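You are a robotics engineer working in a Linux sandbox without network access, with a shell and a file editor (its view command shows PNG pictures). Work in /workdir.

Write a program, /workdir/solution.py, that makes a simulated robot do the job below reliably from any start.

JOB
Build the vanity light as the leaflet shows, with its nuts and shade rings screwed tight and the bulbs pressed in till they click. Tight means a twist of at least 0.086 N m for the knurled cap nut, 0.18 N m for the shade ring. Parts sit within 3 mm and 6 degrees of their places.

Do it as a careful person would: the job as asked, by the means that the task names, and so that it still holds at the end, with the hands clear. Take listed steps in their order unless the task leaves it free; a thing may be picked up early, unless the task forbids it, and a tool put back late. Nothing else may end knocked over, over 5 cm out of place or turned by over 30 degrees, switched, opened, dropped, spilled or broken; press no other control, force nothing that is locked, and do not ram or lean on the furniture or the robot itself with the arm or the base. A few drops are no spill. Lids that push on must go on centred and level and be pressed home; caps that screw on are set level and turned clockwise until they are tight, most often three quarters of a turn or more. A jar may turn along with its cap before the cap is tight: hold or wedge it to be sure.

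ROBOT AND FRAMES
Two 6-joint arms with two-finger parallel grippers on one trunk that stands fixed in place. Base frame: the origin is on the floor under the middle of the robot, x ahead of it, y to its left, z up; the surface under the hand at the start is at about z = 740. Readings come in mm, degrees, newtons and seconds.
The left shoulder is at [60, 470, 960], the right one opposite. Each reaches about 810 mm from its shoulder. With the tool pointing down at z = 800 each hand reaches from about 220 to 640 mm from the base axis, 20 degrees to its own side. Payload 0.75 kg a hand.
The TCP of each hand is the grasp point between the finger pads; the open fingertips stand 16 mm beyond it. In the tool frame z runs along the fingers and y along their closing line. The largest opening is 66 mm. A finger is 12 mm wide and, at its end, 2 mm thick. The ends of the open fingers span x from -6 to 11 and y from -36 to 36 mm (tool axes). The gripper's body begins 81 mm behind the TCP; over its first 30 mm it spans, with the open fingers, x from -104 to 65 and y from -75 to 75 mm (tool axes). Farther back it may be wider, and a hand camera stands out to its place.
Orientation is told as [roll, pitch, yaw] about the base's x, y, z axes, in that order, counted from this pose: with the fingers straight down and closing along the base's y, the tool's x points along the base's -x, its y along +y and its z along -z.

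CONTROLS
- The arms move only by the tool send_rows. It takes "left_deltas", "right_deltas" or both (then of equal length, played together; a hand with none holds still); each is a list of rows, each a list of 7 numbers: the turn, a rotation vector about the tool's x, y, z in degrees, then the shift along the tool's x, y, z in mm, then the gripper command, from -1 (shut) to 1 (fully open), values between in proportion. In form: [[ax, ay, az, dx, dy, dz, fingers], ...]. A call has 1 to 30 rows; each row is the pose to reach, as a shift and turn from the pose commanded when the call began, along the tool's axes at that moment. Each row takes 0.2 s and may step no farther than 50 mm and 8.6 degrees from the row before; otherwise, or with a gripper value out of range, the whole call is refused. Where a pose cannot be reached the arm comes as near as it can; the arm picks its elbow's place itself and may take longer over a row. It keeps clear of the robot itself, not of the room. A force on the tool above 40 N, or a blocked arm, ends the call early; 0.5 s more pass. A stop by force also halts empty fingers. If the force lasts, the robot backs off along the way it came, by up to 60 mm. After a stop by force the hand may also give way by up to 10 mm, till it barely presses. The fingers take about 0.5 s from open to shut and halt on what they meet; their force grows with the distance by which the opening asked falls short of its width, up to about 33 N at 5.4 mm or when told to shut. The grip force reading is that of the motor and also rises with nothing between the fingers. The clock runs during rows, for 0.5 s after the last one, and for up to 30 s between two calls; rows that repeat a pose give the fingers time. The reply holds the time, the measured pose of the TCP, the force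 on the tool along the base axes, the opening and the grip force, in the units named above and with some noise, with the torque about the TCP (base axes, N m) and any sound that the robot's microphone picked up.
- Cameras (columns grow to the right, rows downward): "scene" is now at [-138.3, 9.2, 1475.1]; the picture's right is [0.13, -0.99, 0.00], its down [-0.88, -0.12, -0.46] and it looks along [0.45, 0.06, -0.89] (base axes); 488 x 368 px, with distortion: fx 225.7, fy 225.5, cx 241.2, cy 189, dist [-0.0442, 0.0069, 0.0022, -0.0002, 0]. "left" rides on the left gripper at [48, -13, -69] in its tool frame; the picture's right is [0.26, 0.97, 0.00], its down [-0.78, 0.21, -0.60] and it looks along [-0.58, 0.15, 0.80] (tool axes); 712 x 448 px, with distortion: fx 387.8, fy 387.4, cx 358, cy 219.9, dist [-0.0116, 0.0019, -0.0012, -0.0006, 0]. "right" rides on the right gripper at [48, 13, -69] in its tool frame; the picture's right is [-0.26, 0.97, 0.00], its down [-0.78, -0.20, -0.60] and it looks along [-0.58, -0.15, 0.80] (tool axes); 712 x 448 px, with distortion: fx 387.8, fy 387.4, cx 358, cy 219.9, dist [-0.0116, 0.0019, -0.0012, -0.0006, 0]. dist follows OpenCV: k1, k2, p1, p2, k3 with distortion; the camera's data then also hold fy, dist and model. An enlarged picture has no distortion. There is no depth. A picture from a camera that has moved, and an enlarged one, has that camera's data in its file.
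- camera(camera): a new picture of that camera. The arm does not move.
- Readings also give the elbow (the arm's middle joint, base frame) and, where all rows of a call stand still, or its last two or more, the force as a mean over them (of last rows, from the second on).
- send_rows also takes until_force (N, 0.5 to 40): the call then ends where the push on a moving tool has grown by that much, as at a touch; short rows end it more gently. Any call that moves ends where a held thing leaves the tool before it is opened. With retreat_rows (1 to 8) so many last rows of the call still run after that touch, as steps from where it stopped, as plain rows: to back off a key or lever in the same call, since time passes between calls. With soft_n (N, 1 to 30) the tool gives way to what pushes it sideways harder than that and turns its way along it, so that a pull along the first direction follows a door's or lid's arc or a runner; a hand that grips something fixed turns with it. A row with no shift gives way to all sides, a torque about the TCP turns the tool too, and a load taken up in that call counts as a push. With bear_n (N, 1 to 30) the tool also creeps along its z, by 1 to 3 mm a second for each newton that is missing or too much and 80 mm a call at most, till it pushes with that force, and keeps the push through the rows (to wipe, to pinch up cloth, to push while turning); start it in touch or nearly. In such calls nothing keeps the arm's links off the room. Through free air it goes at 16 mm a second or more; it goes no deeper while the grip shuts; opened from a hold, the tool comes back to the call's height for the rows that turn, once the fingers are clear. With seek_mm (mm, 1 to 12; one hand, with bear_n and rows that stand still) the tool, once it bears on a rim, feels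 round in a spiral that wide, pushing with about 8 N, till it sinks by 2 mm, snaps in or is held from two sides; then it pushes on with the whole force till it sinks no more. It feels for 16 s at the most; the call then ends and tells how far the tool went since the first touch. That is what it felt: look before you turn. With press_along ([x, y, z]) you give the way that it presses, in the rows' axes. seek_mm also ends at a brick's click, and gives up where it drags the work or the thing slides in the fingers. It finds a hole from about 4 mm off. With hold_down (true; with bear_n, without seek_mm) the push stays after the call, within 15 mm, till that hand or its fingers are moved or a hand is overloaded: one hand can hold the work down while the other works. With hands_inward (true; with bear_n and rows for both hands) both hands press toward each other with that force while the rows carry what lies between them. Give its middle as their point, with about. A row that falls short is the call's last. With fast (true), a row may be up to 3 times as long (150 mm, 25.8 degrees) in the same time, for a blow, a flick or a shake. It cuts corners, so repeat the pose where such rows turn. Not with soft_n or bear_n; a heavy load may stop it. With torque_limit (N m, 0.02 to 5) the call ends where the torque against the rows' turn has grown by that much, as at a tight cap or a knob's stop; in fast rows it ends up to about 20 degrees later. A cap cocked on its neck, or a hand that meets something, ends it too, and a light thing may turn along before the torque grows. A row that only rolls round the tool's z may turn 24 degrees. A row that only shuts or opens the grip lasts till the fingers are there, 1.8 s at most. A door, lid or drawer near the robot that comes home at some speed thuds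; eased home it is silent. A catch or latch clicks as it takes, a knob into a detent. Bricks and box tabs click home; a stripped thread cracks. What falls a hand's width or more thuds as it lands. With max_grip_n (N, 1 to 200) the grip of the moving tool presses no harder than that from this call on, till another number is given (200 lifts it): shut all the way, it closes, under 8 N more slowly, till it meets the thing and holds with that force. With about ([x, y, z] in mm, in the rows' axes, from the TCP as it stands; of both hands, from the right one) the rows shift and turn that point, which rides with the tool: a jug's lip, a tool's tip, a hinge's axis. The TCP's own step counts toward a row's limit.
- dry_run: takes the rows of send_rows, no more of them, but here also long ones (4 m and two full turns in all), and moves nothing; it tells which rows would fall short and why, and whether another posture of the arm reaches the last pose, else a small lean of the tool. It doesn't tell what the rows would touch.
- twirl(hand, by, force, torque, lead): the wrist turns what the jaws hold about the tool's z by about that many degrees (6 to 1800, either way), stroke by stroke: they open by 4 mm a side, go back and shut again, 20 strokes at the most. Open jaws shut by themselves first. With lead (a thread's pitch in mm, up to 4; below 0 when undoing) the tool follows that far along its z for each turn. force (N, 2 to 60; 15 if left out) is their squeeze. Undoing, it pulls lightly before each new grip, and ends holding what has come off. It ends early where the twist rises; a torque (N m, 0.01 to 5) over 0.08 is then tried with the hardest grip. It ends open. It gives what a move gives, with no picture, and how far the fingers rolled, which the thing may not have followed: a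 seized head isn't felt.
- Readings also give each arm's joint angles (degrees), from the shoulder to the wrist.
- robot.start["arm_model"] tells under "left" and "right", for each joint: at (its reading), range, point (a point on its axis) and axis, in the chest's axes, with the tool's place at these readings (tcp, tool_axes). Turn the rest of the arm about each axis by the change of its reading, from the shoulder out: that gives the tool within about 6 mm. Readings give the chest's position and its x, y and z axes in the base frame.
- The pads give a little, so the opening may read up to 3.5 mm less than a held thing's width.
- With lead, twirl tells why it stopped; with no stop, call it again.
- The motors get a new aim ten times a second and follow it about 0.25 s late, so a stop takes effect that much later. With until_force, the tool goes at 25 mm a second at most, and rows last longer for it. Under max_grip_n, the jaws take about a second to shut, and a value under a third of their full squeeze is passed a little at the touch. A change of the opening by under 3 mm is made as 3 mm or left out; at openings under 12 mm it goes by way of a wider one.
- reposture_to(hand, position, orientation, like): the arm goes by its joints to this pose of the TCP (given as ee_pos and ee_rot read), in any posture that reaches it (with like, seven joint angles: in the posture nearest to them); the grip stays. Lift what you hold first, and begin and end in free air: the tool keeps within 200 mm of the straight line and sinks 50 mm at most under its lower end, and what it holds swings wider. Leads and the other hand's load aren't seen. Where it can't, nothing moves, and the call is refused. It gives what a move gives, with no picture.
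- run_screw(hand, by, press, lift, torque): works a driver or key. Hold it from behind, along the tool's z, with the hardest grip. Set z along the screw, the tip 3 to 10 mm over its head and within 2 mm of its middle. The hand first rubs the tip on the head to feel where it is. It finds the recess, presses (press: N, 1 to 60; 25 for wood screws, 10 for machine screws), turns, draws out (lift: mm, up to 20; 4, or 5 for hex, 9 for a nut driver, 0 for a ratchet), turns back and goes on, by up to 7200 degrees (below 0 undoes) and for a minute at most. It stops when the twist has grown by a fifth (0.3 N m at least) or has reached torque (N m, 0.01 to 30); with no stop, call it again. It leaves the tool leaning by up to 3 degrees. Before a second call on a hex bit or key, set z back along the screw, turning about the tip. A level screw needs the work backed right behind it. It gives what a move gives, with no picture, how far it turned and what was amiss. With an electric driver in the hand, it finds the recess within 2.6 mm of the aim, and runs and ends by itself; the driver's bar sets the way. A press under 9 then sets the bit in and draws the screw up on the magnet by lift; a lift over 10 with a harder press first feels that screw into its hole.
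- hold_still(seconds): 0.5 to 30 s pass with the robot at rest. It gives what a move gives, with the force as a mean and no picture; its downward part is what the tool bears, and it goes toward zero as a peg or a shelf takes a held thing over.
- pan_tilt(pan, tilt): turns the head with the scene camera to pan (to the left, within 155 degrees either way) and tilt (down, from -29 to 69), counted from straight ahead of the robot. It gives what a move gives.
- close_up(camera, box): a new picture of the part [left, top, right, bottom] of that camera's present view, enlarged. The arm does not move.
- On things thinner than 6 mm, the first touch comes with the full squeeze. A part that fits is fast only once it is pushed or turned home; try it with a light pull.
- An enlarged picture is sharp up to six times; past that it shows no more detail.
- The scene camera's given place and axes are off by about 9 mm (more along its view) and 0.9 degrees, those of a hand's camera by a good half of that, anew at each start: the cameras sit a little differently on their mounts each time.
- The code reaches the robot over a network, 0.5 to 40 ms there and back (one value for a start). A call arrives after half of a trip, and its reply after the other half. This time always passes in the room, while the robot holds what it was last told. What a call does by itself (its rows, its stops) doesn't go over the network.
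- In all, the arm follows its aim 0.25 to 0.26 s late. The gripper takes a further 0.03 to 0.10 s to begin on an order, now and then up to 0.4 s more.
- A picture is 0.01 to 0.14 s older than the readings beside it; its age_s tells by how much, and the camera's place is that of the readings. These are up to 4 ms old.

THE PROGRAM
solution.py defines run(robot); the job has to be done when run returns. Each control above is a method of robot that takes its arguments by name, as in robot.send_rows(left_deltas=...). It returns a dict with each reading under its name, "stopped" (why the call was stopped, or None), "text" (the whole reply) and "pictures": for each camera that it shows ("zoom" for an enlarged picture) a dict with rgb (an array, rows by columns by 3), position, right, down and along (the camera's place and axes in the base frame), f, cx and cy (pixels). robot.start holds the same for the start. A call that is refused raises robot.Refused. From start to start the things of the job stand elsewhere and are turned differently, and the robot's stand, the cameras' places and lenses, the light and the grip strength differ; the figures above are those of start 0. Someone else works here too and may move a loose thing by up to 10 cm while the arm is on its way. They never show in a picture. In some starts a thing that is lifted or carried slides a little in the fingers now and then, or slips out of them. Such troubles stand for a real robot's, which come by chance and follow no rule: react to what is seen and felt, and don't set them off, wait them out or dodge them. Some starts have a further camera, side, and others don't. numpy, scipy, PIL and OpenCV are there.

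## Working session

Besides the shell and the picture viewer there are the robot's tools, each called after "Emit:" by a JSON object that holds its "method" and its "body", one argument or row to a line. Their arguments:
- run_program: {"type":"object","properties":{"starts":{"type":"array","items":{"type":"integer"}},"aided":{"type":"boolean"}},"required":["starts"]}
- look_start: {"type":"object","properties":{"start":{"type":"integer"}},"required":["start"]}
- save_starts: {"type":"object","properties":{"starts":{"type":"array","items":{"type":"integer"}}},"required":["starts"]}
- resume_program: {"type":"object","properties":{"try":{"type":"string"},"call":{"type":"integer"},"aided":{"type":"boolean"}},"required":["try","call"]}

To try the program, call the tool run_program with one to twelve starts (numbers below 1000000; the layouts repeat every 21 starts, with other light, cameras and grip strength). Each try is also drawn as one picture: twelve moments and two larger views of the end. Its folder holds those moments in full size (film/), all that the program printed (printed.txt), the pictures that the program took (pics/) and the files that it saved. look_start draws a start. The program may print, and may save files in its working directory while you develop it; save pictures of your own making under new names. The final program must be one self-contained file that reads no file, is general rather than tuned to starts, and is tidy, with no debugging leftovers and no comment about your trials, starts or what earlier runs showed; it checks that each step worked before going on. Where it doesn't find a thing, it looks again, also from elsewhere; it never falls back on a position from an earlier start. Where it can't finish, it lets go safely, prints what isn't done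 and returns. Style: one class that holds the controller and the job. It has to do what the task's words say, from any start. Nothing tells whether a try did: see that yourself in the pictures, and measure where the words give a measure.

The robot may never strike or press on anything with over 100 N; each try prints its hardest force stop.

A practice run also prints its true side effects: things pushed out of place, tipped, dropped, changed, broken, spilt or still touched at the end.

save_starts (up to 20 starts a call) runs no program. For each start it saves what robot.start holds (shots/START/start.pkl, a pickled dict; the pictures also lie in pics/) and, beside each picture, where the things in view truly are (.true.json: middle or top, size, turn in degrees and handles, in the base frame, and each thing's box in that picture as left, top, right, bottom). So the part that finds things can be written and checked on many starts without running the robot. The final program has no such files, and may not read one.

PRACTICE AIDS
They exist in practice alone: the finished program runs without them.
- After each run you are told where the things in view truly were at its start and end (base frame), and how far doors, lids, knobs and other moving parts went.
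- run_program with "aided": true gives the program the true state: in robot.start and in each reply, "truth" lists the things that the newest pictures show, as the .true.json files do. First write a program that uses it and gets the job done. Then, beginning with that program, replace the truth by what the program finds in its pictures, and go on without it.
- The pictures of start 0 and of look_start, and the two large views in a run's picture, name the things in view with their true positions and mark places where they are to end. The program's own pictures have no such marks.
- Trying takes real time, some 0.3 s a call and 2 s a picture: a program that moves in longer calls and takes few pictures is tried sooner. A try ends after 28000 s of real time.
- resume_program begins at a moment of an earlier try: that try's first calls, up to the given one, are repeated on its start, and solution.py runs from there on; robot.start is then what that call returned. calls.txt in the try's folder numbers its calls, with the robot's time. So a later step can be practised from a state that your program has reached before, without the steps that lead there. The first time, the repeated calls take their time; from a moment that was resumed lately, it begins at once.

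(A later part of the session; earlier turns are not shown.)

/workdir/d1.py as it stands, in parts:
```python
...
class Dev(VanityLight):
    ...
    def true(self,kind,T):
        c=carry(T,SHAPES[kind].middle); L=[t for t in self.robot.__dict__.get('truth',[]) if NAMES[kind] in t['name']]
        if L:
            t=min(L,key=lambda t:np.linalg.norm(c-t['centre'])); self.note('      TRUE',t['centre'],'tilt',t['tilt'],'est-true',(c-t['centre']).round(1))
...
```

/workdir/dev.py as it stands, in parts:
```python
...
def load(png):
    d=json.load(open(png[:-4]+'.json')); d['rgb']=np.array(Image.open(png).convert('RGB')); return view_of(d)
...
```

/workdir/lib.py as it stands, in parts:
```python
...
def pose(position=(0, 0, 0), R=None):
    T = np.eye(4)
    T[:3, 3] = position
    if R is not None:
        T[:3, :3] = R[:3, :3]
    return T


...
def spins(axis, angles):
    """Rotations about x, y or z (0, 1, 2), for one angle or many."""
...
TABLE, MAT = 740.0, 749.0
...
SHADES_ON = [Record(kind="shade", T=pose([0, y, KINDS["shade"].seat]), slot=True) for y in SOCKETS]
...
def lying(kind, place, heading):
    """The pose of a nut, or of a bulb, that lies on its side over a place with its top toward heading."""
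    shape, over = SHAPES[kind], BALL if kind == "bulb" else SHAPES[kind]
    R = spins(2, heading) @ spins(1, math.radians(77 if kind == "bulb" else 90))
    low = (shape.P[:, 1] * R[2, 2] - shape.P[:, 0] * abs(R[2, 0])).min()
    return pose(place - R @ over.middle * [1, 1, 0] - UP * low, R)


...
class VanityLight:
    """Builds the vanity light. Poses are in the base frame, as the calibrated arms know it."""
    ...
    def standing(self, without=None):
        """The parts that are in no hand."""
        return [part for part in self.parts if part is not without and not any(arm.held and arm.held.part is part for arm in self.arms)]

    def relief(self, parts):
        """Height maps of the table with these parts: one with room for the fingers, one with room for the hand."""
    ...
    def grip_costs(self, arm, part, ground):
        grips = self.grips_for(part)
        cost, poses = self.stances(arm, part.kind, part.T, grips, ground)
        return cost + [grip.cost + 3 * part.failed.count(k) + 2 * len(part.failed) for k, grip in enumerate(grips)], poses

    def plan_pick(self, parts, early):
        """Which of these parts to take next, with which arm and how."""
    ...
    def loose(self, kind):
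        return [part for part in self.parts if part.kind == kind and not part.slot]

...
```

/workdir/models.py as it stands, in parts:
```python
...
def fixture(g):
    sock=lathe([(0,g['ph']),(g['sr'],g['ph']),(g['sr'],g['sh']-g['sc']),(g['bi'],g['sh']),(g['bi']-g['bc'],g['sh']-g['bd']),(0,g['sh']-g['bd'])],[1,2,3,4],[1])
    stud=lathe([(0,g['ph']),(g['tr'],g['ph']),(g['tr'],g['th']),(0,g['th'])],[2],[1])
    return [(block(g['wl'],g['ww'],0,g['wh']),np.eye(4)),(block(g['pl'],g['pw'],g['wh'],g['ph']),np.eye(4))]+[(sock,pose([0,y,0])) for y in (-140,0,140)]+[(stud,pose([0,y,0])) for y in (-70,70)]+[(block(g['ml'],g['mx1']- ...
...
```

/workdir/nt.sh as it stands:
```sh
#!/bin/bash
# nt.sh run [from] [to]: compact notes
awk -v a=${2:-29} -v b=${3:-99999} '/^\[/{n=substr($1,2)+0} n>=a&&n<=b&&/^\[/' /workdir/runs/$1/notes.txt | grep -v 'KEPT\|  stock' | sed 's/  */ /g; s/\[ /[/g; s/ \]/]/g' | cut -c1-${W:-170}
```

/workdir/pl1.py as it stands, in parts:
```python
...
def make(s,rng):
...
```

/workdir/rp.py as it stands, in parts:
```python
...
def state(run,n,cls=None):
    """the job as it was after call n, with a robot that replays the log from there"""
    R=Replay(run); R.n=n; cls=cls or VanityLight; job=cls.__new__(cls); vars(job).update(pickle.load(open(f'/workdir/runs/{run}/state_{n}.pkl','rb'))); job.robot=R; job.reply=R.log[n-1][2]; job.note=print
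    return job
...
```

View /workdir/m1.png

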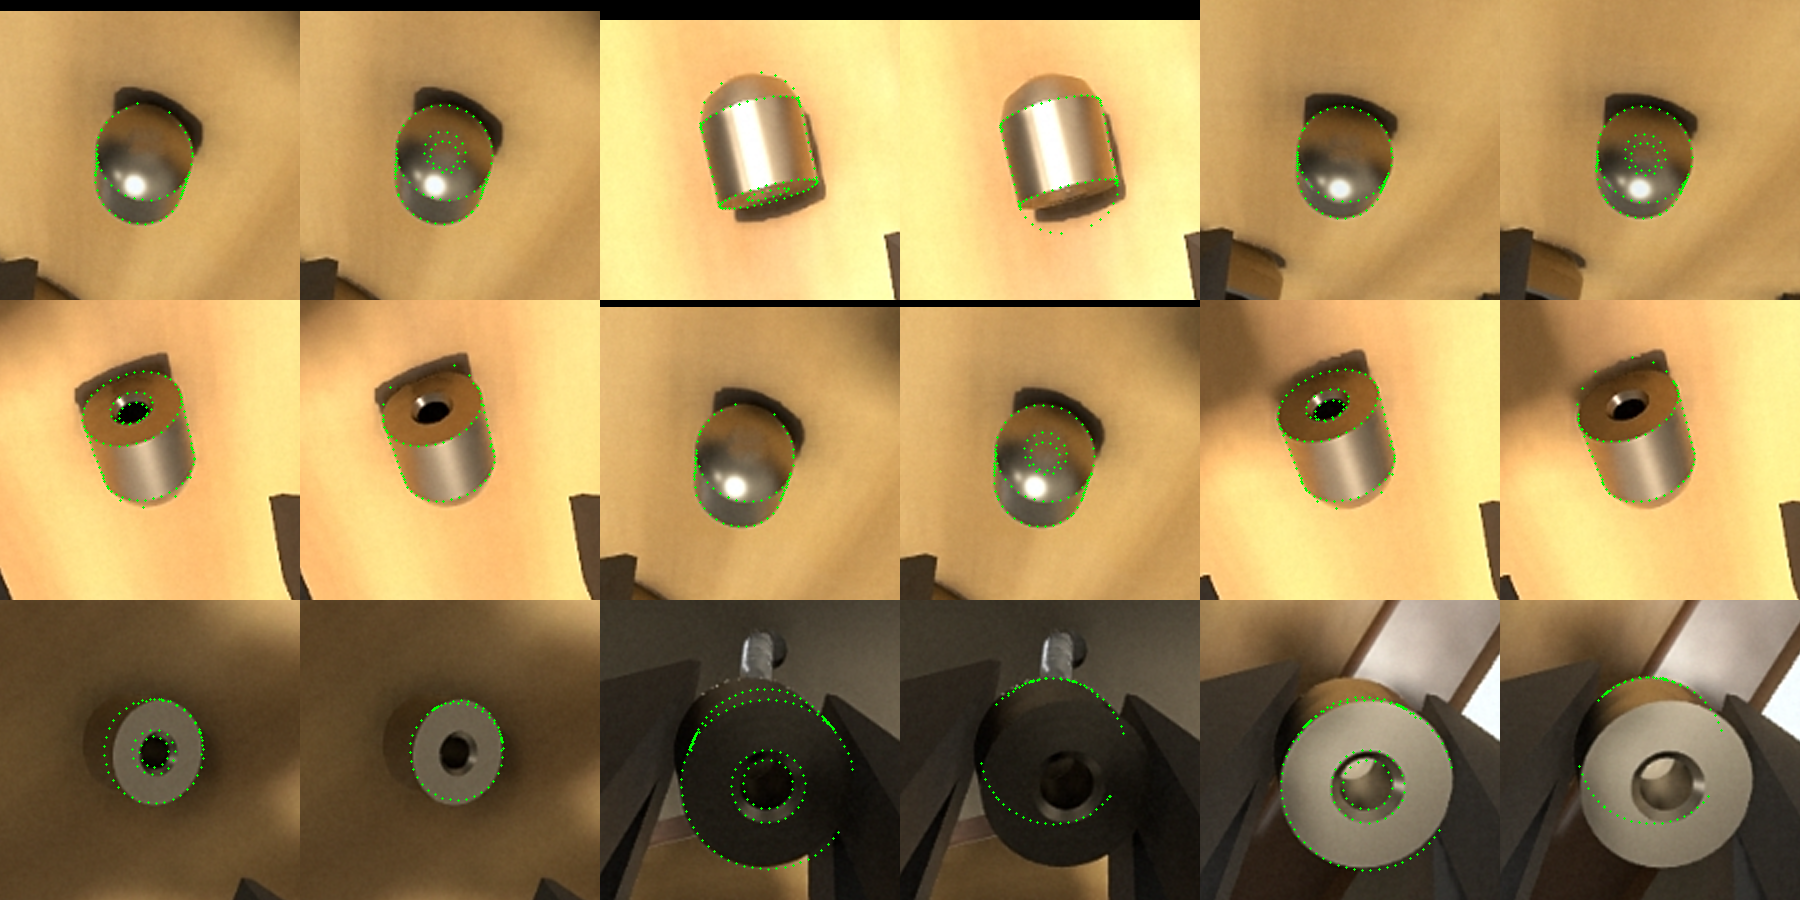

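```bash
cd /workdir && W=170 ./nt.sh 024_start72 325 600 | grep -v 'settle\|ease\|grip \|calib' | head -120; grep 'stock' runs/024_start72/notes.txt | head -30 | cut -c1-120
```

```text
[325 449.8] fixture hidden
[325 449.8] part 0.82 0.82 n208 [-1.85 -1.99 3.97] axis [-0. -0. 1.] z 758.0
[327 451.5] fixture hidden
[327 451.5] part 0.81 0.81 n199 [-0.05 0.67 0.12] axis [-0. 0. 1.] z 758.1
[332 457.0] gap 49.5 high -1.8
[337 461.9] STOPPED send_rows stopped in row 2 (left hand): the held thing left the tool; the commanded pose is now the measured one
[338 463.4] FORGET gasket [626.57 242.99 787.59]
[338 463.4] TRUE [631.0, 243.0, 795.0] tilt 88 est-true [-4.4 0. -5.4]
[338 463.4] HITCH the gasket slipped out of the fingers
[338 463.4] SEARCH gasket [626.57 242.99 787.59] 0
[339 464.8] UNSURE [-0.06 1.96 -0.45 0.11 1.19 -0.15]
[344 469.3] fixture hidden
[344 469.3] part 0.73 0.73 n195 [0.32 -0.54 -2.7] axis [0.13 0.3 0.95] z 757.9
[348 474.1] gap 23.7 high -0.1
[354 479.4] DELIVER gasket cost 17.4 [382.06 221.89] lean 35 d 475 q456 [28. 75. -147.]
[356 481.6] fixture hidden
[357 482.9] put down [0.82 -2.23 0.79 -0.35 -0.23 0.27]
[361 487.5] fixture hidden
[361 487.5] part 0.86 0.86 n177 [0.41 3.45 1.9] axis [0.01 -0. 1.] z 750.9
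[363 489.8] gap 7.8 high 0.6
[364 491.1] DELIVER gasket cost 2.6 -140.0 lean 22 d 533 q456 [-6. 48. -137.]
[366 493.9] load 0.75 n147 [-2.73 -0.56 0.01 -1.47 1.1 -0.78] at [2.4 20.35 15.77] gap 7.5
[368 496.0] tipped [-1.98 -140.95 80.31] gap 7.5 tips 82.1
[369 496.7] drawn [0.47 -139.01 79.3] gap 7.5
[373 499.9] seat 0.84 0.84 n112 [-0.14 0.29 61.06] tilt 16.0 want 55.5
[373 499.9] TRUE [493.0, 60.0, 807.0] tilt 180 est-true [1.3 -2.7 5.]
[375 502.5] POST gasket -140.0 left lean 5 d 593 q456 [1. 84. 4.]
[380 508.9] pushed to 59.3 want 59.5 [-4.7, 5.5, 10.1]
[383 511.4] POST gasket -140.0 left lean 5 d 590 q456 [1. 83. 45.]
[384 511.4] seat 0.76 0.80 n98 [-0.8 1.12 56.49] tilt 3.9 want 55.5
[384 511.4] TRUE [492.0, 60.0, 807.0] tilt 180 est-true [2.2 -1.3 0.5]
[386 513.9] fixture hidden
[386 513.9] part 0.81 0.81 n229 [-0.99 0.09 0.96] axis [-0. -0. 1.] z 750.3
[388 516.6] gap 43.5 high 1.6
[389 517.9] DELIVER ring cost 9.2 [382.11 103.1] lean 20 d 434 q456 [27. 34. -68.]
[391 520.2] load 0.83 n319 [-0.74 -0.03 1.01 0.2 -0.19 -0.09] at [6.35 -0.03 25.75] gap 43.5
[392 521.5] put down [0. -0.54 0.89 -0.15 -0.29 0.15]
[396 527.8] fixture hidden
[396 527.8] part 0.80 0.88 n102 [2.79 -2.08 -2.62] axis [-0.01 0. 1.] z 749.2
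[399 530.9] gap 3.0 high 2.0
[400 532.3] DELIVER shade cost 0.8 0.0 lean 18 d 490 q456 [-19. 64. -1.]
[402 534.9] load 0.66 n149 [-0.67 3.56 -1.37 -2.1 1.61 0.5] at [1.21 -43.62 56.2] gap 3.0
[406 538.7] lower to 74.0: 72.1 [0.63 1.23] [1.5, 0.2, 1.7]
[407 539.6] lower to 64.0: 62.7 [0.81 1.2] [0.5, -0.3, 1.3]
[408 540.5] lower to 58.5: 60.7 [1.62 0.94] [2.7, 1.3, 8.5]
[412 545.4] fixture hidden
[412 545.4] part 0.88 0.93 n105 [2.49 -1.24 -2.28] axis [0.01 0. 1.] z 749.2
[415 548.4] gap 3.0 high -0.1
[416 549.7] DELIVER shade cost 0.9 140.0 lean 19 d 421 q456 [-22. 53. 0.]
[417 552.2] STOPPED send_rows stopped in row 5 (left hand): the held thing left the tool; the commanded pose is now the measured one
[418 553.7] FORGET shade [483.05 328.37 894.66]
[418 553.7] TRUE [493.0, 199.0, 826.0] tilt 0 est-true [-10.3 128.5 85.5]
[418 553.7] HITCH the shade slipped out of the fingers
[418 553.7] SEARCH shade [483.05 328.37 894.66] 0
[419 554.8] UNSURE [-0.17 0.82 0.43 -0.02 0.13 -0.07]
[424 558.7] fixture hidden
[424 558.7] part 0.89 0.95 n104 [1.15 0.94 -1.76] axis [0. 0.01 1.] z 749.4
[426 560.9] gap 3.3 high -0.0
[427 562.2] DELIVER shade cost 0.9 140.0 lean 18 d 422 q456 [-21. 53. -1.]
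[429 564.7] load 0.61 n119 [2.31 3.18 -0.3 -1.16 -1.03 0.72] at [8.54 -43.79 56.22] gap 3.0
[434 569.5] lower to 74.0: 74.2 [0.63 141.05] [-1.2, 0.2, 1.0]
[435 570.5] lower to 64.0: 63.4 [-0.42 140.73] [0.6, -0.1, 2.0]
[436 571.4] lower to 58.5: 60.6 [-0.09 140.98] [0.3, 1.0, 5.6]
[440 577.8] UNSURE [0.01 0.08 0.98 0.93 -0.45 -0.62]
[443 579.5] fixture hidden
[443 579.5] part 0.79 0.79 n137 [2.78 0.32 -0.41] axis [-0.01 -0.01 1.] z 751.7
[445 581.8] gap 3.3 high -2.6
[446 583.1] DELIVER shade cost 1.9 -140.0 lean 29 d 524 q456 [-1. 36. 84.]
[448 585.0] load 0.69 n170 [4.79 6.77 -6.18 -10.54 0.13 -1.27] at [7.35 44.61 53.69] gap 3.3
[448 585.0] HITCH the shade lies otherwise in the fingers
[448 585.0] DELIVER shade cost 4.5 -140.0 lean 19 d 562 q456 [-1. 56. 85.]
[450 586.4] load 0.70 n167 [1.09 -0.23 1.43 -0.13 -0.18 0.11] at [8.44 44.37 55.12] gap 2.4
[453 589.3] lower to 74.0: 71.6 [-1.13 -141.01] [-3.0, -2.4, 1.3]
[454 590.2] lower to 64.0: 62.7 [-0.28 -140.95] [1.8, 3.7, 2.1]
[455 591.1] lower to 58.5: 60.9 [0.14 -140.73] [-3.9, -5.5, 7.5]
[460 598.4] part 0.70 0.70 n232 [0.65 0.98 1.9] axis [0.01 0. 1.] z 750.9
[462 601.2] gap 44.7 high 0.1
[463 602.5] DELIVER ring cost 0.0 140.0 lean 0 d 463 q456 [1. 61. -0.]
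[465 604.9] load 0.71 n362 [0.08 0.03 0.7 -0.5 -0.17 -0.01] at [2.33 0.04 24.77] gap 44.7
[467 607.4] lower to 74.0: 74.6 [-0.54 140.58] [1.3, 0.0, 2.7]
[468 608.3] lower to 70.0: 72.9 [-0.58 140.5] [-5.1, 1.9, 8.0]
[472 614.0] POST ring 140.0 left lean 0 d 459 q456 [2. 60. -160.]
[487 653.1] STOPPED send_rows stopped in row 23 (left hand): the torque grew by the amount asked; the commanded pose is now the measured one
[489 655.6] UNSURE [0.03 1.48 -0.32 0.3 0.43 1.]
[490 656.9] UNSURE [-0.12 1.17 -0.09 0.08 0.14 0.61]
[493 658.7] POST ring 140.0 left lean 0 d 461 q456 [2. 59. -25.]
[501 669.4] UNSURE [0.09 0.82 0.52 1.39 -0.54 -1.02]
[504 671.2] fixture hidden
[504 671.2] part 0.75 0.75 n210 [-0.81 1.53 2.76] axis [-0. -0.01 1.] z 752.1
[506 674.0] gap 44.1 high 1.5
[507 675.3] DELIVER ring cost 6.4 -140.0 lean 35 d 567 q456 [-2. 38. -5.]
[509 677.4] load 0.79 n279 [-0.53 -0.2 0.77 0.45 0.06 -0.31] at [8.65 -0.14 24.05] gap 44.1
[512 680.2] lower to 74.0: 72.4 [-0.69 -140.64] [-12.4, -16.6, 1.7]
[513 681.2] lower to 70.0: 72.0 [0.09 -140.11] [-5.0, -7.1, 9.8]
[518 688.6] POST ring -140.0 left lean 4 d 588 q456 [1. 81. -160.]
[531 724.5] STOPPED send_rows stopped in row 22 (left hand): the torque grew by the amount asked; the commanded pose is now the measured one
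[533 727.0] UNSURE [0.06 1.5 -0.16 -0.14 0.15 0.43]
[534 728.4] UNSURE [-0.05 1.38 -0.43 0.15 0.26 0.67]
[537 730.2] POST ring -140.0 left lean 3 d 593 q456 [1. 83. -25.]
[546 739.1] FORGET ring [680.97 68.54 747.02]
[546 739.1] TRUE [491.0, 60.0, 823.0] tilt 0 est-true [194.1 8.3 -67.1]
[546 739.1] HITCH no ring can be reached
[546 739.1] SEARCH ring [680.97 68.54 747.02] 0
[550 743.1] fixture hidden
[550 743.1] part 0.00 0.00 n0 [4.63 -1.23 -0.71] axis [0. 0. 1.] z 749.7
[550 743.1] FORGET ring [678.33 70.78 750.41]
[550 743.1] TRUE [491.0, 60.0, 823.0] tilt 0 est-true [191.2 10.6 -63.6]
[550 743.1] HITCH the ring is not where it was
[550 743.1] SEARCH ring [678.33 70.78 750.41] 0
[552 744.9] seat 0.07 0.35 n69 [-1.7 2.94 54.77] tilt 7.9 want 64.0
[552 744.9] TRUE [488.0, 340.0, 823.0] tilt 0 est-true [5.3 -137.1 -9.5]
[552 744.9] SEARCH ring [678.33 70.78 750.41] 0.7
[554 746.9] seat 0.06 0.22 n123 [0.21 2.51 70.65] tilt 0.3 want 64.0
[554 746.9] TRUE [488.0, 340.0, 823.0] tilt 0 est-true [6. -137.8 6.4]
[554 746.9] SEARCH ring [678.33 70.78 750.41] -0.7
[556 749.0] seat 0.05 0.28 n68 [0. 3.18 54.11] tilt 9.5 want 64.0
[556 749.0] TRUE [488.0, 340.0, 823.0] tilt 0 est-true [7.3 -137.9 -10.2]
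[556 749.0] SEARCH ring [666.27 80.04 749.] 0
[558 751.1] seat 0.06 0.26 n89 [0.78 0.92 62.11] tilt 6.4 want 64.0
[558 751.1] TRUE [488.0, 340.0, 823.0] tilt 0 est-true [7.8 -139.7 -2.1]
[30 10.4]   stock shade [419. 527. 768.] 0.90 0.91 tilt 2 
[30 10.4]   stock shade [589. 532. 769.] 0.86 0.86 tilt 0 
[30 10.4]   stock shade [ 677. -107.  769.] 0.83 0.85 tilt 1 
[30 10.4]   stock bar [382. 201. 760.] 0.82 0.87 tilt 0 
[30 10.4]   stock ring [611. 155. 759.] 0.83 0.84 tilt 0 
[30 10.4]   stock cup [ 334. -169.  756.] 0.78 0.85 tilt 18 
[30 10.4]   stock gasket [626. 331. 759.] 0.78 0.79 tilt 1 
[30 10.4]   stock gasket [629. 250. 756.] 0.77 0.78 tilt 12 
[30 10.4]   stock gasket [625. 413. 756.] 0.77 0.78 tilt 12 
[30 10.4]   stock ring [689.  74. 756.] 0.76 0.79 tilt 25 
[30 10.4]   stock ring [559. -82. 759.] 0.74 0.79 tilt 0 
[30 10.4]   stock cup [ 470. -165.  757.] 0.73 0.74 tilt 0 
[30 10.4]   stock cup [373. -67. 758.] 0.72 0.72 tilt 1 
[30 10.4]   stock bulb [563. 684. 760.] 0.86 0.86 tilt 88 
[30 10.4]   stock bulb [663. 702. 761.] 0.84 0.84 tilt 86 
[30 10.4]   stock bulb [331. 683. 763.] 0.83 0.84 tilt 62 
[30 10.4]   stock nut [ 556. -160.  759.] 0.79 0.81 tilt 0 
[30 10.4]   stock nut [447. -71. 758.] 0.77 0.77 tilt 0 
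[342 466.6]   stock gasket [640. 269. 762.] 0.84 0.84 tilt 21 
[422 556.6]   stock shade [494. 483. 768.] 0.89 0.89 tilt 1 
[548 740.5]   stock ring [682.  71. 759.] 0.76 0.76 tilt 23 
[552 744.9]   stock ring [688.  67. 754.] 0.62 0.77 tilt 21 
[556 749.0]   stock ring [686.  68. 756.] 0.56 0.81 tilt 22 
[558 751.1]   stock ring [684.  70. 759.] 0.60 0.75 tilt 23 
[568 763.0]   stock ring [687.  68. 755.] 0.63 0.78 tilt 24 
[571 767.6]   stock ring [677.  64. 758.] 0.56 0.70 tilt 26 
[574 771.4]   stock ring [680.  71. 757.] 0.65 0.81 tilt 29 
[590 787.5]   stock ring [684.  69. 755.] 0.62 0.79 tilt 29 
[592 793.2]   stock ring [682.  70. 759.] 0.61 0.76 tilt 23 
[596 797.2]   stock ring [686.  67. 755.] 0.58 0.82 tilt 22 
```

```bash
cd /workdir && ls runs/024_start72/state_* | sed 's/.*state_//; s/.pkl//' | sort -n | tr '\n' ' '; cat > v3.py <<'EOF'
from rp import *
run='024_start72'
for n in (394,546):
    job=state(run,n)
    for ring in job.loose('ring'):
        others=[p for p in job.standing(ring) if p.kind!='shade']
        for name,parts in (('now',job.standing(ring)),('later',others+SHADES_ON)):
            out=[]
            for arm in job.arms:
                c,P=job.grip_costs(arm,ring,job.relief(parts)); k=c.argmin()
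                out.append('%s %.1f grip %d'%(arm.name,c.min(),k))
            print(n,ring.T[:3,3],name,out)
    print(job.fixture[:3,3], job.mat[:3,3])
    print(job.plan_pick(job.loose('ring'),False).cost)
EOF
python3 v3.py; W=170 ./nt.sh 024_start72 546 900 | grep -v 'settle\|ease\|grip \|calib\|seat\|TRUE\|SEARCH' | head -40
```

```text
30 37 42 47 58 63 72 100 110 124 132 137 143 149 179 189 194 203 212 217 223 233 239 249 259 266 271 280 286 289 302 309 314 322 323 338 342 354 359 364 372 381 384 389 394 400 410 416 418 422 427 438 446 448 457 463 470 489 499 507 515 533 546 548 550 590 628 650 688 726 764 802 840 862 900 [546 739.1] FORGET ring [680.97 68.54 747.02]
[546 739.1] HITCH no ring can be reached
[550 743.1] fixture hidden
[550 743.1] part 0.00 0.00 n0 [4.63 -1.23 -0.71] axis [0. 0. 1.] z 749.7
[550 743.1] FORGET ring [678.33 70.78 750.41]
[550 743.1] HITCH the ring is not where it was
[560 755.1] UNSURE [-0.35 0.95 -0.06 0.37 -0.3 -0.46]
[563 756.9] fixture hidden
[566 760.6] fixture hidden
[577 774.9] fixture hidden
[580 778.1] fixture hidden
[583 781.1] fixture hidden
[586 783.8] fixture hidden
[588 786.0] fixture hidden
[590 787.5] fixture hidden
[590 787.5] FORGET ring [679. 70.04 746.39]
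[590 787.5] HITCH no ring can be reached
[601 803.7] fixture hidden
[604 807.5] fixture hidden
[615 821.0] fixture hidden
[618 824.3] fixture hidden
[621 827.4] fixture hidden
[624 830.0] fixture hidden
[626 832.2] fixture hidden
[628 833.8] fixture hidden
[628 833.8] FORGET ring [677.74 69.51 749.76]
[628 833.8] HITCH no ring can be reached
[639 849.9] fixture hidden
[642 853.5] fixture hidden
[650 863.9] FORGET ring [693.43 58.69 738.79]
[650 863.9] HITCH no ring can be reached
[661 877.0] fixture hidden
[664 880.7] fixture hidden
[675 894.5] fixture hidden
[678 897.8] fixture hidden
[681 900.8] fixture hidden
[684 903.5] fixture hidden
[686 905.6] fixture hidden
[688 907.1] fixture hidden
[688 907.1] FORGET ring [672.97 72.95 749.88]Traceback (most recent call last):
  File "/workdir/v3.py", line 4, in <module>
    job=state(run,n)
  File "/workdir/rp.py", line 57, in state
    R=Replay(run); R.n=n; cls=cls or VanityLight; job=cls.__new__(cls); vars(job).update(pickle.load(open(f'/workdir/runs/{run}/state_{n}.pkl','rb'))); job.robot=R; job.reply=R.log[n-1][2]; job.note=print
  File "/workdir/rp.py", line 11, in __init__
    self.run=run; s,self.log=pickle.load(open(f'/workdir/runs/{run}/log.pkl','rb')); self.n=0
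                                         ~~~~^^^^^^^^^^^^^^^^^^^^^^^^^^^^^^^^^^^^^
FileNotFoundError: [Errno 2] No such file or directory: '/workdir/runs/024_start72/log.pkl'
```

```bash
cd /workdir && tail -3 runs/024_start72/notes.txt | cut -c1-150; ls -la runs/024_start72 | grep -v state_ | head; cat > v3.py <<'EOF'
from rp import *
def bare(run,n):
    job=VanityLight.__new__(VanityLight); vars(job).update(pickle.load(open(f'/workdir/runs/{run}/state_{n}.pkl','rb'))); job.note=print; return job
run='024_start72'
for n in (384,394,546):
    job=bare(run,n)
    for ring in job.loose('ring'):
        others=[p for p in job.standing(ring) if p.kind!='shade']
        for name,parts in (('now',job.standing(ring)),('later',others+SHADES_ON)):
            out=[]
            for arm in job.arms:
                c,P=job.grip_costs(arm,ring,job.relief(parts)); k=c.argmin()
                out.append('%s %.1f grip %d'%(arm.name,c.min(),k))
            print(n,ring.T[:3,3],name,out)
    print(job.fixture[:3,3], job.mat[:3,3])
    if job.loose('ring'): print(job.plan_pick(job.loose('ring'),False).cost)
EOF
python3 v3.py
```

```text
[934 1209.4]     seat 0.00 0.00 n0 [-0. -0. 64.] tilt 0.0 want 64.0
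[934 1209.4]       TRUE [491.0, 60.0, 823.0] tilt 0 est-true [  1.9 139.5  -0.2]
[934 1209.4] SEARCH ring [664.85 799.62 749.  ] 0
total 2080
drwxr-xr-x   4 agent agent   4096 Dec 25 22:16 .
drwxr-xr-x 104 agent agent   4096 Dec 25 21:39 ..
drwxr-xr-x   2 agent agent  53248 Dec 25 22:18 .link
-rw-r--r--   1 agent agent  83512 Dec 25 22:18 notes.txt
drwxr-xr-x   2 agent agent  20480 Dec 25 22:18 pics
-rw-r--r--   1 agent agent      0 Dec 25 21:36 printed.txt
-rw-r--r--   1 agent agent 109794 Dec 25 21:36 solution.py
384 [606.75 148.12 749.36] now ['left 2.6 grip 6', 'right inf grip 0']
384 [606.75 148.12 749.36] later ['left 14.4 grip 3', 'right inf grip 0']
384 [679.9   66.54 747.02] now ['left inf grip 0', 'right inf grip 0']
384 [679.9   66.54 747.02] later ['left inf grip 0', 'right inf grip 0']
384 [551.79 -88.25 749.35] now ['left 200.0 grip 24', 'right 1.4 grip 6']
384 [551.79 -88.25 749.35] later ['left 534.3 grip 24', 'right 1.4 grip 6']
[494.17 197.51 749.  ] [495.23 198.08 749.  ]
3.937335531770787
394 [382.12 102.56 749.  ] now ['left 0.0 grip 0', 'right 3.0 grip 6']
394 [382.12 102.56 749.  ] later ['left 0.0 grip 0', 'right 3.0 grip 6']
394 [679.87  66.55 747.02] now ['left inf grip 0', 'right inf grip 0']
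394 [679.87  66.55 747.02] later ['left inf grip 0', 'right inf grip 0']
394 [551.75 -88.23 749.35] now ['left 199.9 grip 24', 'right 1.4 grip 6']
394 [551.75 -88.23 749.35] later ['left 534.3 grip 24', 'right 1.4 grip 6']
[493.91 197.48 749.  ] [495.2  198.11 749.  ]
0.03978597919775026
[493.66 199.87 749.  ] [495.98 199.63 749.  ]
```

```bash
cd /workdir && cat mock.py | head -80; cat > v4.py <<'EOF'
import json,glob,numpy as np,pickle
rows=[]
for s in range(20):
    seen={}
    for f in glob.glob(f'shots/{s}/pics/*.true.json'):
        d=json.load(open(f)); L=d if isinstance(d,list) else d.get('things',d)
        for t in L: seen[(t['name'],tuple(np.round(np.array(t['centre'])/4)))]=t
    for t in seen.values():
        c=np.array(t['centre']); d=min(np.hypot(c[0]-60,c[1]-y) for y in(470,-470))
        rows.append((round(d),s,t['name'],t['centre'],t['tilt']))
for r in sorted(rows,reverse=True)[:24]: print(r)
EOF
python3 v4.py
```

```text
"""dev: kinematic mock (no vision): python3 mock.py layouts..."""
from pl1 import *
class Mock:
    class Refused(Exception): pass
    def __init__(self,job):
        self.job=job; self.t=0; self.width=0; self.turns=0; self.calls=0; self.worst=[]; self.pics=0
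        self.a={a.name:Record(q=a.q.copy(),aim=a.q.copy(),gap=66.,arm=a) for a in job.arms}
    def reply(self,stopped=None,text=''):
        r={'stopped':stopped,'text':text,'time_s':self.t}; self.calls+=1
        for n,s in self.a.items():
            T=shifted(forward(s.q),s.arm.shoulder); r[n+'_ee_pos']=T[:3,3]; r[n+'_ee_rot']=Rotation.from_matrix(T[:3,:3]@DOWN).as_euler('xyz',degrees=True)
            r[n+'_finger_gap']=s.gap; r[n+'_force']=np.zeros(3); r[n+'_ft_torque']=UP*.4*(self.turns>2); r[n+'_grasp_force']=5
        return r
    def move(self,s,T,ground=None):
        q,d=backward(T)
        if d>604: print('   FAR',d)
        if ground is not None:
            if abs(q-s.aim).max()>.6: print('   JUMP',np.degrees(q-s.aim).round(),np.degrees(q).round(),self.job.doing)
            if (abs(np.degrees(q))>[180,106,175,178,125,178]).any() or q[4]<.1: print('   LIMIT',np.degrees(q).round(),self.job.doing)
            for t in (.25,.5,.75,1):
                P=shifted(forward(s.q+(q-s.aim)*t),s.arm.shoulder); h=s.arm.held
                self.worst.append((max(overlap(ground.tight,P,BODY)+5,overlap(ground.tight,P,finger_points(s.gap)) if self.job.doing[0]=='fly' else -99,overlap(ground.tight,P@h.T,skin(SHAPES[h.part.kind],8))-3 if h and self.job.doing[0]=='fly' else -99),self.job.doing,round(self.t)))
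        s.aim=q; lo,hi=friction(q); s.q=np.clip(s.q,q-hi,q-lo)
    def send_rows(self,fast=False,torque_limit=None,**k):
        ground=self.job.relief(self.job.standing())
        for n,s in self.a.items():
            if n+'_deltas' not in k: continue
            rows=np.array(k[n+'_deltas'],float); assert len(rows)<=30 and abs(rows[:,6]).max()<=1
            R=np.vstack([np.zeros(7),rows]); tr=Rotation.from_rotvec(R[:,:3],degrees=True); da=np.degrees((tr[:-1].inv()*tr[1:]).magnitude()); ds=np.linalg.norm(np.diff(R[:,3:6],axis=0),axis=1)
            pure=(abs(R[:,[0,1,3,4,5]]).max()==0)
            if ds.max()>50*(3 if fast else 1) or da.max()>(24 if pure else 25.8 if fast else 8.6): print('   REFUSED',ds.max(),da.max(),self.job.doing)
            T0=forward(s.aim)
            for r in rows:
                self.move(s,T0@pose(r[3:6],turn(np.radians(r[:3]))),ground); want=(r[6]+1)*33
                g=max(want,self.width) if want<s.gap else want
                if abs(g-s.gap)>5 and len(rows)<3: self.t+=.5
                s.gap=g
        self.t+=.2*len(rows)+.55
        if torque_limit:
            self.turns+=1
            if self.turns>2:
                for s in self.a.values(): s.aim=s.q.copy()
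                return self.reply('torque')
        return self.reply(text='heard: snap')
    def hold_still(self,seconds): self.t+=seconds; return self.reply()
    def reposture_to(self,hand,position,orientation):
        s=self.a[hand]; self.move(s,pose(np.array(position)-s.arm.shoulder,Rotation.from_euler('xyz',orientation,degrees=True).as_matrix()@DOWN)); self.t+=2
        return self.reply()
class M(VanityLight):
    doing=('',); clear=2.5
    def snap(self,arm,box=None):
        self.robot.pics+=1; return self.placed(Record(**vars(arm.lens),arm=arm,gap=arm.gap,q=arm.q))
    def sight_fixture(self,view,least=25,score=0): return True
    def fit_part(self,view,kind,guesses,*a,**k): return Record(T=guesses[0] if len(guesses)%5 or a[1]!=6 else view.tool@view.arm.held.T,worth=.9,score=.9,count=99)
    def take(self,arm,part,P,grip,early): self.robot.width=np.mean(grip.gaps); super().take(arm,part,P,grip,early)
    def pick(self,parts,early=False):
        self.doing=('pick',parts[0].kind); super().pick(parts,early)
    def run_down(self,slot): self.robot.turns=0; slot.turned=THREADS[slot.kind].turns-600; self.robot.width=THREADS[slot.kind].width; self.doing=('screw',slot.kind); super().run_down(slot)
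    def tighten(self,slot): self.doing=('tighten',slot.kind); super().tighten(slot); self.robot.turns=0
    def push_home(self,slot): self.robot.width=0; self.doing=('push',slot.kind); super().push_home(slot)
    def press(self,slot): self.robot.width=0; self.doing=('press',); super().press(slot)
    def deliver(self,arm): self.doing=('deliver',arm.held.part.kind); super().deliver(arm)
    def fly(self,*a,**k):
        d=self.doing; self.doing=('fly',)+d
        try: super().fly(*a,**k)
        finally: self.doing=d
    def sight_post(self,view,slot): return Record(score=.9*(slot.kind=='bulb' or '-p' not in sys.argv),worth=.9,height=KINDS[slot.kind].seat)
    def prove(self,*a): pass
    def told(self,*a): return ''
    def note(self,*a):
        if a[0]=='HITCH' or VERB: print('  ',round(self.robot.t),*a)
VERB='-v' in sys.argv
if __name__=='__main__':
  for s in map(int,[a for a in sys.argv[1:] if a[0]!='-']):
    job=make(s,np.random.default_rng(s)); job.__class__=M; job.robot=Mock(job); t=time.time()
    if len(job.parts)<18:
        for k in ('ring','bulb'):
            while job.missing(k): job.parts.append(Record(kind=k,T=pose(carry(job.mat,[90,-20,0])) if k=='ring' else lying(k,carry(job.mat,[-100+100*job.missing(k),570,-9]),s),slot=None,failed=[]))
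    for a,y in zip(job.arms,(200,-80)): job.jump(a,pose([235,y,1100],DOWN))
    job.work()
(747, 11, 'frosted dish shade', [642.0, 2.0, 763.0], 10)
(731, 19, 'shade ring', [633.0, -16.0, 757.0], 19)
(731, 6, 'shade ring', [673.0, 71.0, 759.0], 0)
(723, 8, 'shade ring', [685.0, -106.0, 750.0], 0)
(710, 4, 'knurled cap nut', [637.0, -57.0, 749.0], 87)
(706, 9, 'frosted dish shade', [670.0, -115.0, 766.0], 0)
(703, 19, 'knurled cap nut', [657.0, -99.0, 750.0], 0)
(701, 3, 'shade ring', [673.0, -129.0, 759.0], 0)
(699, 8, 'shade ring', [606.0, 34.0, 759.0], 0)
(695, 5, 'shade ring', [611.0, -47.0, 759.0], 0)
(686, 10, 'frosted dish shade', [629.0, -87.0, 765.0], 15)
(683, 12, 'socket cup', [622.0, -81.0, 758.0], 0)
(683, 4, 'shade ring', [570.0, 16.0, 759.0], 0)
(681, 16, 'shade ring', [594.0, -47.0, 759.0], 0)
(679, 1, 'shade ring', [573.0, 25.0, 759.0], 0)
(677, 0, 'shade ring', [560.0, 13.0, 759.0], 0)
(676, 13, 'shade ring', [636.0, 117.0, 756.0], 16)
(670, 12, 'shade ring', [538.0, 1.0, 759.0], 0)
(668, 16, 'shade ring', [712.0, 324.0, 750.0], 0)
(663, 14, 'frosted dish shade', [597.0, -81.0, 766.0], 0)
(663, 12, 'push-in bulb', [723.0, 495.0, 759.0], 76)
(661, 18, 'shade ring', [603.0, 93.0, 759.0], 0)
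(653, 17, 'knurled cap nut', [523.0, -10.0, 759.0], 0)
(652, 7, 'shade ring', [642.0, -176.0, 755.0], 14)
```

```bash
cd /workdir && cat pl1.py | head -40; cat > v5.py <<'EOF'
from pl1 import *
import sys
job=make(9,np.random.default_rng(0)); job.note=lambda *a:0
job.parts=[]
job.fixture=job.mat=pose([495,330,MAT])
for kind in sys.argv[1:]:
  for name,tilt,z in (('mat',0,MAT),('table',0,TABLE),('tilt',22,TABLE+8),('lie0',0,MAT),('lie1',1,MAT),('lie2',2,MAT),('lie3',3,MAT)):
    if name.startswith('lie')!=(kind=='nut') and name not in('mat','table'): continue
    out=[]
    for d in (700,720,740,750,760,770):
        y=-20; x=60+np.sqrt(d*d-450**2)
        job.mat=pose([x-(100 if name!='table' and name!='tilt' else 178 if name=='tilt' else 215),330,MAT]); job.fixture=pose([480,330,MAT])
        T=pose([x,y,z],spins(1,np.radians(tilt if kind!='shade' else tilt*.5))) if not name.startswith('lie') else lying(kind,np.array([x,y,z]),tilt*np.pi/2+.6)
        part=Record(kind=kind,T=T,slot=None,failed=[]); job.parts=[part]
        p=job.plan_pick([part],False)
        out.append('%d: %5.1f%s'%(d,p.cost,' g%d'%p.grip if p.cost<1e9 else ''))
    print(kind,name,' | '.join(out))
EOF
python3 v5.py ring cup nut shade
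```

```text
from lib import *
import pickle,sys,time
np.set_printoptions(precision=2,suppress=True,linewidth=200)
A=pickle.load(open('alltruth.pkl','rb'))
NAMES={'bar':'cover bar','nut':'cap nut','cup':'socket cup','gasket':'gasket','shade':'dish','ring':'shade ring','bulb':'bulb'}
def make(s,rng):
    job=VanityLight(Record(start=pickle.load(open(f'shots/{s}/start.pkl','rb'))))
    g=np.mean([t['centre'] for t in A[s] if 'gasket' in t['name']],0); job.fixture=job.mat=pose([g[0]-130,g[1]-125,749])
    for k,n in NAMES.items():
        for t in A[s]:
            if n not in t['name']: continue
            c=np.array(t['centre']); S=SHAPES[k]
            if k=='bar': T=pose(c-S.middle,spins(2,math.radians(t['yaw']+90)))
            elif k=='bulb' or t['tilt']>60:
                l=c-job.mat[:3,3]; z=MAT if -160<l[0]<180 and abs(l[1])<475 else TABLE
                T=lying(k,np.r_[c[:2],z],rng.uniform(0,6.28))
            else:
                l=c-job.mat[:3,3]; d=[l[0]+160,180-l[0],475-l[1],l[1]+475]; o=np.array([[-1,0,0],[1,0,0],[0,1,0],[0,-1,0]])[np.argmin(d)]
                R=turn(np.cross(UP,o)*math.radians(t['tilt'])); T=pose(c-R@S.middle,R)
            job.parts.append(Record(kind=k,T=T,slot=None,failed=[]))
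    return job
def describe(job,arm,T):
    q,d=job.joints(arm,T); return 'lean %2.0f d %3.0f q4 %4.0f q5 %3.0f q6 %4.0f'%(degrees_between(T[:3,2],-UP),d,*np.degrees(q[3:]))
if __name__=='__main__':
  for s in map(int,sys.argv[2:]):
    job=make(s,np.random.default_rng(s)); out=[]; t0=time.time(); total=0; n=0
    for k in KINDS:
        while any(p.kind==k and p.slot is None for p in job.parts):
            t=time.time(); b=job.plan_pick(job.shut_in(),True) if k=="shade" and len(job.loose(k))==3 and job.shut_in() else job.plan_pick(job.loose(k),False); n+=1
            if not np.isfinite(b.cost): print(s,k,'NO PLAN'); break
            w=b.way
            line='%d %-6s %-5s cost %5.1f at %s pick %s | %s %s  %.1fs'%(s,b.part.kind,b.arm.name,b.cost,b.part.T[:2,3].round(),describe(job,b.arm,b.P@KINDS[b.part.kind].grips[b.grip].T),'slot %4d'%w.slot.y if w.slot else 'RELAY %s'%w.goal[:2,3].round(),describe(job,b.arm,w.goal@KINDS[b.part.kind].grips[b.grip].T),time.time()-t)
            if b.cost>float(sys.argv[1]): print(line)
            if w.slot: w.slot.part=b.part; w.slot.done=True; b.part.slot=w.slot; b.part.T=pose([0,w.slot.y,KINDS[k].seat])
            else: b.part.T=pose([*w.goal[:2,3],MAT]) if w.goal[2,2]>.8 else w.goal
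            if n>40: break
    print(s,'picks',n,'parts',len(job.parts),'time %.1f'%(time.time()-t0))
ring mat 700:  15.7 g12 | 720:  20.4 g12 | 740:  25.8 g22 | 750:   inf | 760:   inf | 770:   inf
ring table 700:  17.0 g12 | 720:  21.0 g12 | 740:   inf | 750:   inf | 760:   inf | 770:   inf
ring tilt 700:  19.2 g24 | 720:  22.7 g26 | 740:   inf | 750:   inf | 760:   inf | 770:   inf
cup mat 700:  15.7 g12 | 720:  20.4 g12 | 740:  30.4 g16 | 750:   inf | 760:   inf | 770:   inf
cup table 700:  16.0 g12 | 720:  20.4 g12 | 740:   inf | 750:   inf | 760:   inf | 770:   inf
cup tilt 700:  18.6 g16 | 720:  22.0 g18 | 740:   inf | 750:   inf | 760:   inf | 770:   inf
nut mat 700:  16.3 g12 | 720:  20.2 g12 | 740:   inf | 750:   inf | 760:   inf | 770:   inf
nut table 700:  17.6 g10 | 720:  21.5 g10 | 740:   inf | 750:   inf | 760:   inf | 770:   inf
nut lie0 700:  27.7 g47 | 720:  32.4 g47 | 740:   inf | 750:   inf | 760:   inf | 770:   inf
nut lie1 700:  16.1 g22 | 720:  34.8 g38 | 740:   inf | 750:   inf | 760:   inf | 770:   inf
nut lie2 700:  18.0 g11 | 720:  21.2 g9 | 740:  30.6 g20 | 750:   inf | 760:   inf | 770:   inf
nut lie3 700:  26.2 g35 | 720:  33.3 g37 | 740:   inf | 750:   inf | 760:   inf | 770:   inf
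shade mat 700:   8.5 g3 | 720:  13.8 g3 | 740:  17.4 g4 | 750:  19.0 g4 | 760:  22.5 g4 | 770:  26.4 g5
shade table 700:   8.5 g3 | 720:  13.9 g3 | 740:  17.6 g4 | 750:  19.4 g4 | 760:  22.9 g4 | 770:  26.5 g4
shade tilt 700:  13.6 g5 | 720:  16.7 g5 | 740:  23.8 g4 | 750:  27.4 g4 | 760:  31.9 g4 | 770:   inf
```

```bash
cd /workdir
W=150 ./nt.sh 024_start63 128 142 | head -20; echo; W=150 ./nt.sh 024_start63 236 252 | head -20; echo; W=150 ./nt.sh 024_start63 580 596 | head -24; echo ---82; W=150 ./nt.sh 024_start82 125 148 | head -30; echo ---66; grep STOPPED runs/024_start66/notes.txt | grep -v torque | cut -c1-200
```

```text
[128 189.2] put down [1.8 1.57 0.58 0.24 -0.14 -0.02]
[130 191.2] PICK nut left cost 8.6 grip 9 [321.92 -10.88 757.85] lean 49 d 430 q456 [-92. 35. 114.] to 70.0
[133 196.2] calib 0.95 n168 chi 27 [4.83 1.9 -4.86 0.51 0.68 0.77] fixture [4.43 0.55 0.68]
[133 196.2] part 0.86 0.86 n56 [1.45 -6.01 3.66] axis [0.01 1. -0.01] z 761.5
[134 197.8] settle [-1.37 0.23 -0.54 0.12 0.31 0.23]
[135 198.7] gap 16.3 high 0.4
[136 200.0] DELIVER nut cost 4.0 70.0 lean 42 d 540 q456 [-34. 91. -42.]
[138 202.8] load 0.81 n76 [3.77 0.11 4.4 0.64 20.78 0.38] at [4.27 0.13 24.02] gap 16.3
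[138 202.8] HITCH the nut lies otherwise in the fingers
[138 202.8] DELIVER nut cost 1.0 70.0 lean 21 d 535 q456 [5. 84. 21.]
[140 204.8] load 0.82 n75 [-0.17 -0.13 -0.36 0.99 -0.16 0.39] at [4.1 0.01 23.66] gap 16.3
[140 204.8] calib 0.71 n302 chi 13 [-2.12 -1.38 1.24 -0.14 0.16 -0.73] fixture [-1.97 -1.77 -0.21]
[141 206.4] settle [2.73 -0.99 0.77 -0.35 -0.58 -0.23]
[142 207.1] settle [-0.88 0.33 2.54 0.1 0.21 -0.01]

[236 358.0] fixture hidden
[236 358.0] part 0.88 0.88 n204 [-0.39 1.59 1.19] axis [-0.01 -0.01 1.] z 749.9
[237 359.3] settle [-0.76 -2.26 -1.34 -0.23 -0.03 0.01]
[238 360.0] settle [1.36 1.31 -0.87 0.74 -0.53 -0.38]
[239 361.5] gap 52.6 high 0.9
[240 363.4] STOPPED send_rows stopped in row 4 (right hand): the held thing left the tool; the commanded pose is now the measured one
[241 364.9] FORGET cup [422.59 -137.79 775.95]
[241 364.9] TRUE [421.0, -141.0, 758.0] tilt 0 est-true [1.5 3.1 26.7]
[241 364.9] HITCH the cup slipped out of the fingers
[241 364.9] SEARCH cup [422.59 -137.79 775.95] 0
[242 366.3] UNSURE [-0.15 1.01 -0.02 0.15 0.99 -0.11]
[245 368.1] fixture hidden
[245 368.1] PICK cup right cost 8.7 grip 2 [423.7 -138.74 750.17] lean 11 d 454 q456 [2. 39. 0.] to [331.59 -3.55]
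[247 370.6] fixture hidden
[247 370.6] part 0.88 0.88 n227 [0.29 -0.27 -0.29] axis [-0.02 -0.01 1.] z 749.9
[248 372.0] settle [-1.54 -0.81 -2.42 -0.07 0.13 0.19]
[249 373.5] gap 52.5 high 2.9
[250 374.8] DELIVER cup cost 8.6 [331.59 -3.55] lean 11 d 505 q456 [0. 47. 9.]
[252 376.6] load 0.74 n315 [0.29 -0.05 0.09 0.09 0.4 -0.04] at [9.67 -0.06 26.91] gap 52.5
[252 376.6] calib 0.72 n203 chi 1 [-0.69 0.18 0.71 -0.05 0.08 -0.] fixture [-0.43 0.17 -0.06]

[580 811.0] lower to 70.0: 69.6 [0.17 -140.31] [-6.9, 10.4, 1.6]
[584 814.6] calib 0.63 n170 chi 3 [-0.97 1.06 1.36 -0.06 0.11 -0.29] fixture [-0.17 0.6 -0.23]
[584 814.6] POST bulb -140.0 left lean 6 d 594 q456 [-4. 85. 0.]
[585 815.8] settle [0.25 -1.63 3.22 -0.43 0.04 0.06]
[586 816.5] settle [-2.27 2.39 2.41 0.47 0.68 0.12]
[587 817.4] settle [-0.63 1.6 5.33 0.22 0.2 0.15]
[588 818.2] settle [-1.04 1.2 -7.52 0.9 0.78 0.12]
[588 818.2] HITCH the hand did not get to its place
[589 818.9] UNSURE [0. 0.22 -0.12 0.15 0.11 -0.14]
[592 820.6] calib 0.60 n167 chi 1 [-0.17 0.34 1.24 -0.06 -0.01 0.01] fixture [0. 0.12 -0.02]
[592 820.6] POST bulb -140.0 left lean 6 d 594 q456 [-4. 85. 0.]
[593 822.2] settle [0.19 -0.03 2.5 -0.38 -0.04 -0.07]
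[594 823.3] press 4 [-0.09 -0.36 -0.16 -0.19 -0.19 -0.11] [12.3, -14.8, 2.5]
[595 824.5] press 8 [0.39 -0.39 -0.99 -0.48 -0.31 -0.08] [-3.4, 3.2, 8.4]
[596 825.4] press 12 [2.59 0.08 -1.43 -0.52 -0.74 0.13] [1.1, -0.3, 12.6]
---82
[125 192.2] PICK nut right cost 62.4 grip 22 [663.59 -90.87 739.97] lean 42 d 573 q456 [-24. 25. -148.] to [316.83 62.07]
[127 197.3] UNSURE [0.05 0.51 0.81 0.22 -0.72 -0.1]
[130 199.0] fixture hidden
[130 199.0] part 0.79 0.79 n58 [-12.31 -2.26 1.69] axis [-0.01 0.01 1.] z 741.7
[131 200.4] settle [-1.33 -2. -7.16 -0.5 0.18 -0.03]
[132 201.1] settle [-2.1 -0.98 -7. -0.53 0.28 0.39]
[133 201.8] settle [-2.45 -0.54 -6.93 -0.56 0.38 0.49]
[134 202.5] settle [-1.47 -0.82 -5.31 -0.32 -0.07 0.24]
[135 203.4] gap 15.9 high 5.0
[136 205.0] DELIVER nut cost 10.6 [363.98 38.83] lean 35 d 526 q456 [42. 47. 91.]
[138 209.4] load 0.82 n43 [1.51 -0.33 3.94 0.81 14.85 0.57] at [-6.78 -0.3 29.96] gap 15.9
[138 209.4] HITCH the nut lies otherwise in the fingers
[138 209.4] DELIVER nut cost 9.9 [316.83 62.07] lean 27 d 525 q456 [29. 45. 106.]
[140 210.7] load 0.80 n51 [-1.68 0.51 -3.89 -0.99 -14.87 -0.66] at [-8.46 0.21 26.07] gap 15.9
[140 210.7] HITCH the nut lies otherwise in the fingers
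[140 210.7] DELIVER nut cost 10.6 [363.98 38.83] lean 35 d 526 q456 [42. 47. 91.]
[142 212.1] load 0.85 n43 [1.52 -0.49 4.13 0.75 14.64 0.54] at [-6.94 -0.27 30.21] gap 15.9
[142 212.1] HITCH the nut lies otherwise in the fingers
[142 212.1] DELIVER nut cost 9.9 [316.83 62.07] lean 27 d 525 q456 [30. 45. 106.]
[144 213.5] load 0.79 n46 [0.55 -0.55 -0.04 2.34 2.35 1.22] at [-6.39 -0.82 30.17] gap 15.9
[144 213.5] fixture hidden
[145 214.7] put down [0.17 0.61 0.13 0.18 0.32 -0.07]
[147 216.9] PICK nut left cost 0.1 grip 0 [317. 62.68 749.] lean 0 d 484 q456 [-2. 52. 4.] to 70.0
---66
[105 175.1] STOPPED send_rows stopped in row 16 (left hand): the held thing left the tool; the commanded pose is now the measured one
[147 229.8] STOPPED send_rows stopped in row 3 (left hand): it sank and bears again, or is held from two sides; the commanded pose is now the measured one
[264 408.6] STOPPED send_rows stopped in row 1 (left hand): the held thing left the tool; the commanded pose is now the measured one
[305 449.2] STOPPED send_rows stopped in row 1 (left hand): the force on the tool passed its limit at 40 N (the readings are from after the stop); the commanded pose is now the measured one
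[431 609.2] STOPPED send_rows stopped in row 2 (right hand): the held thing left the tool; the commanded pose is now the measured one
```

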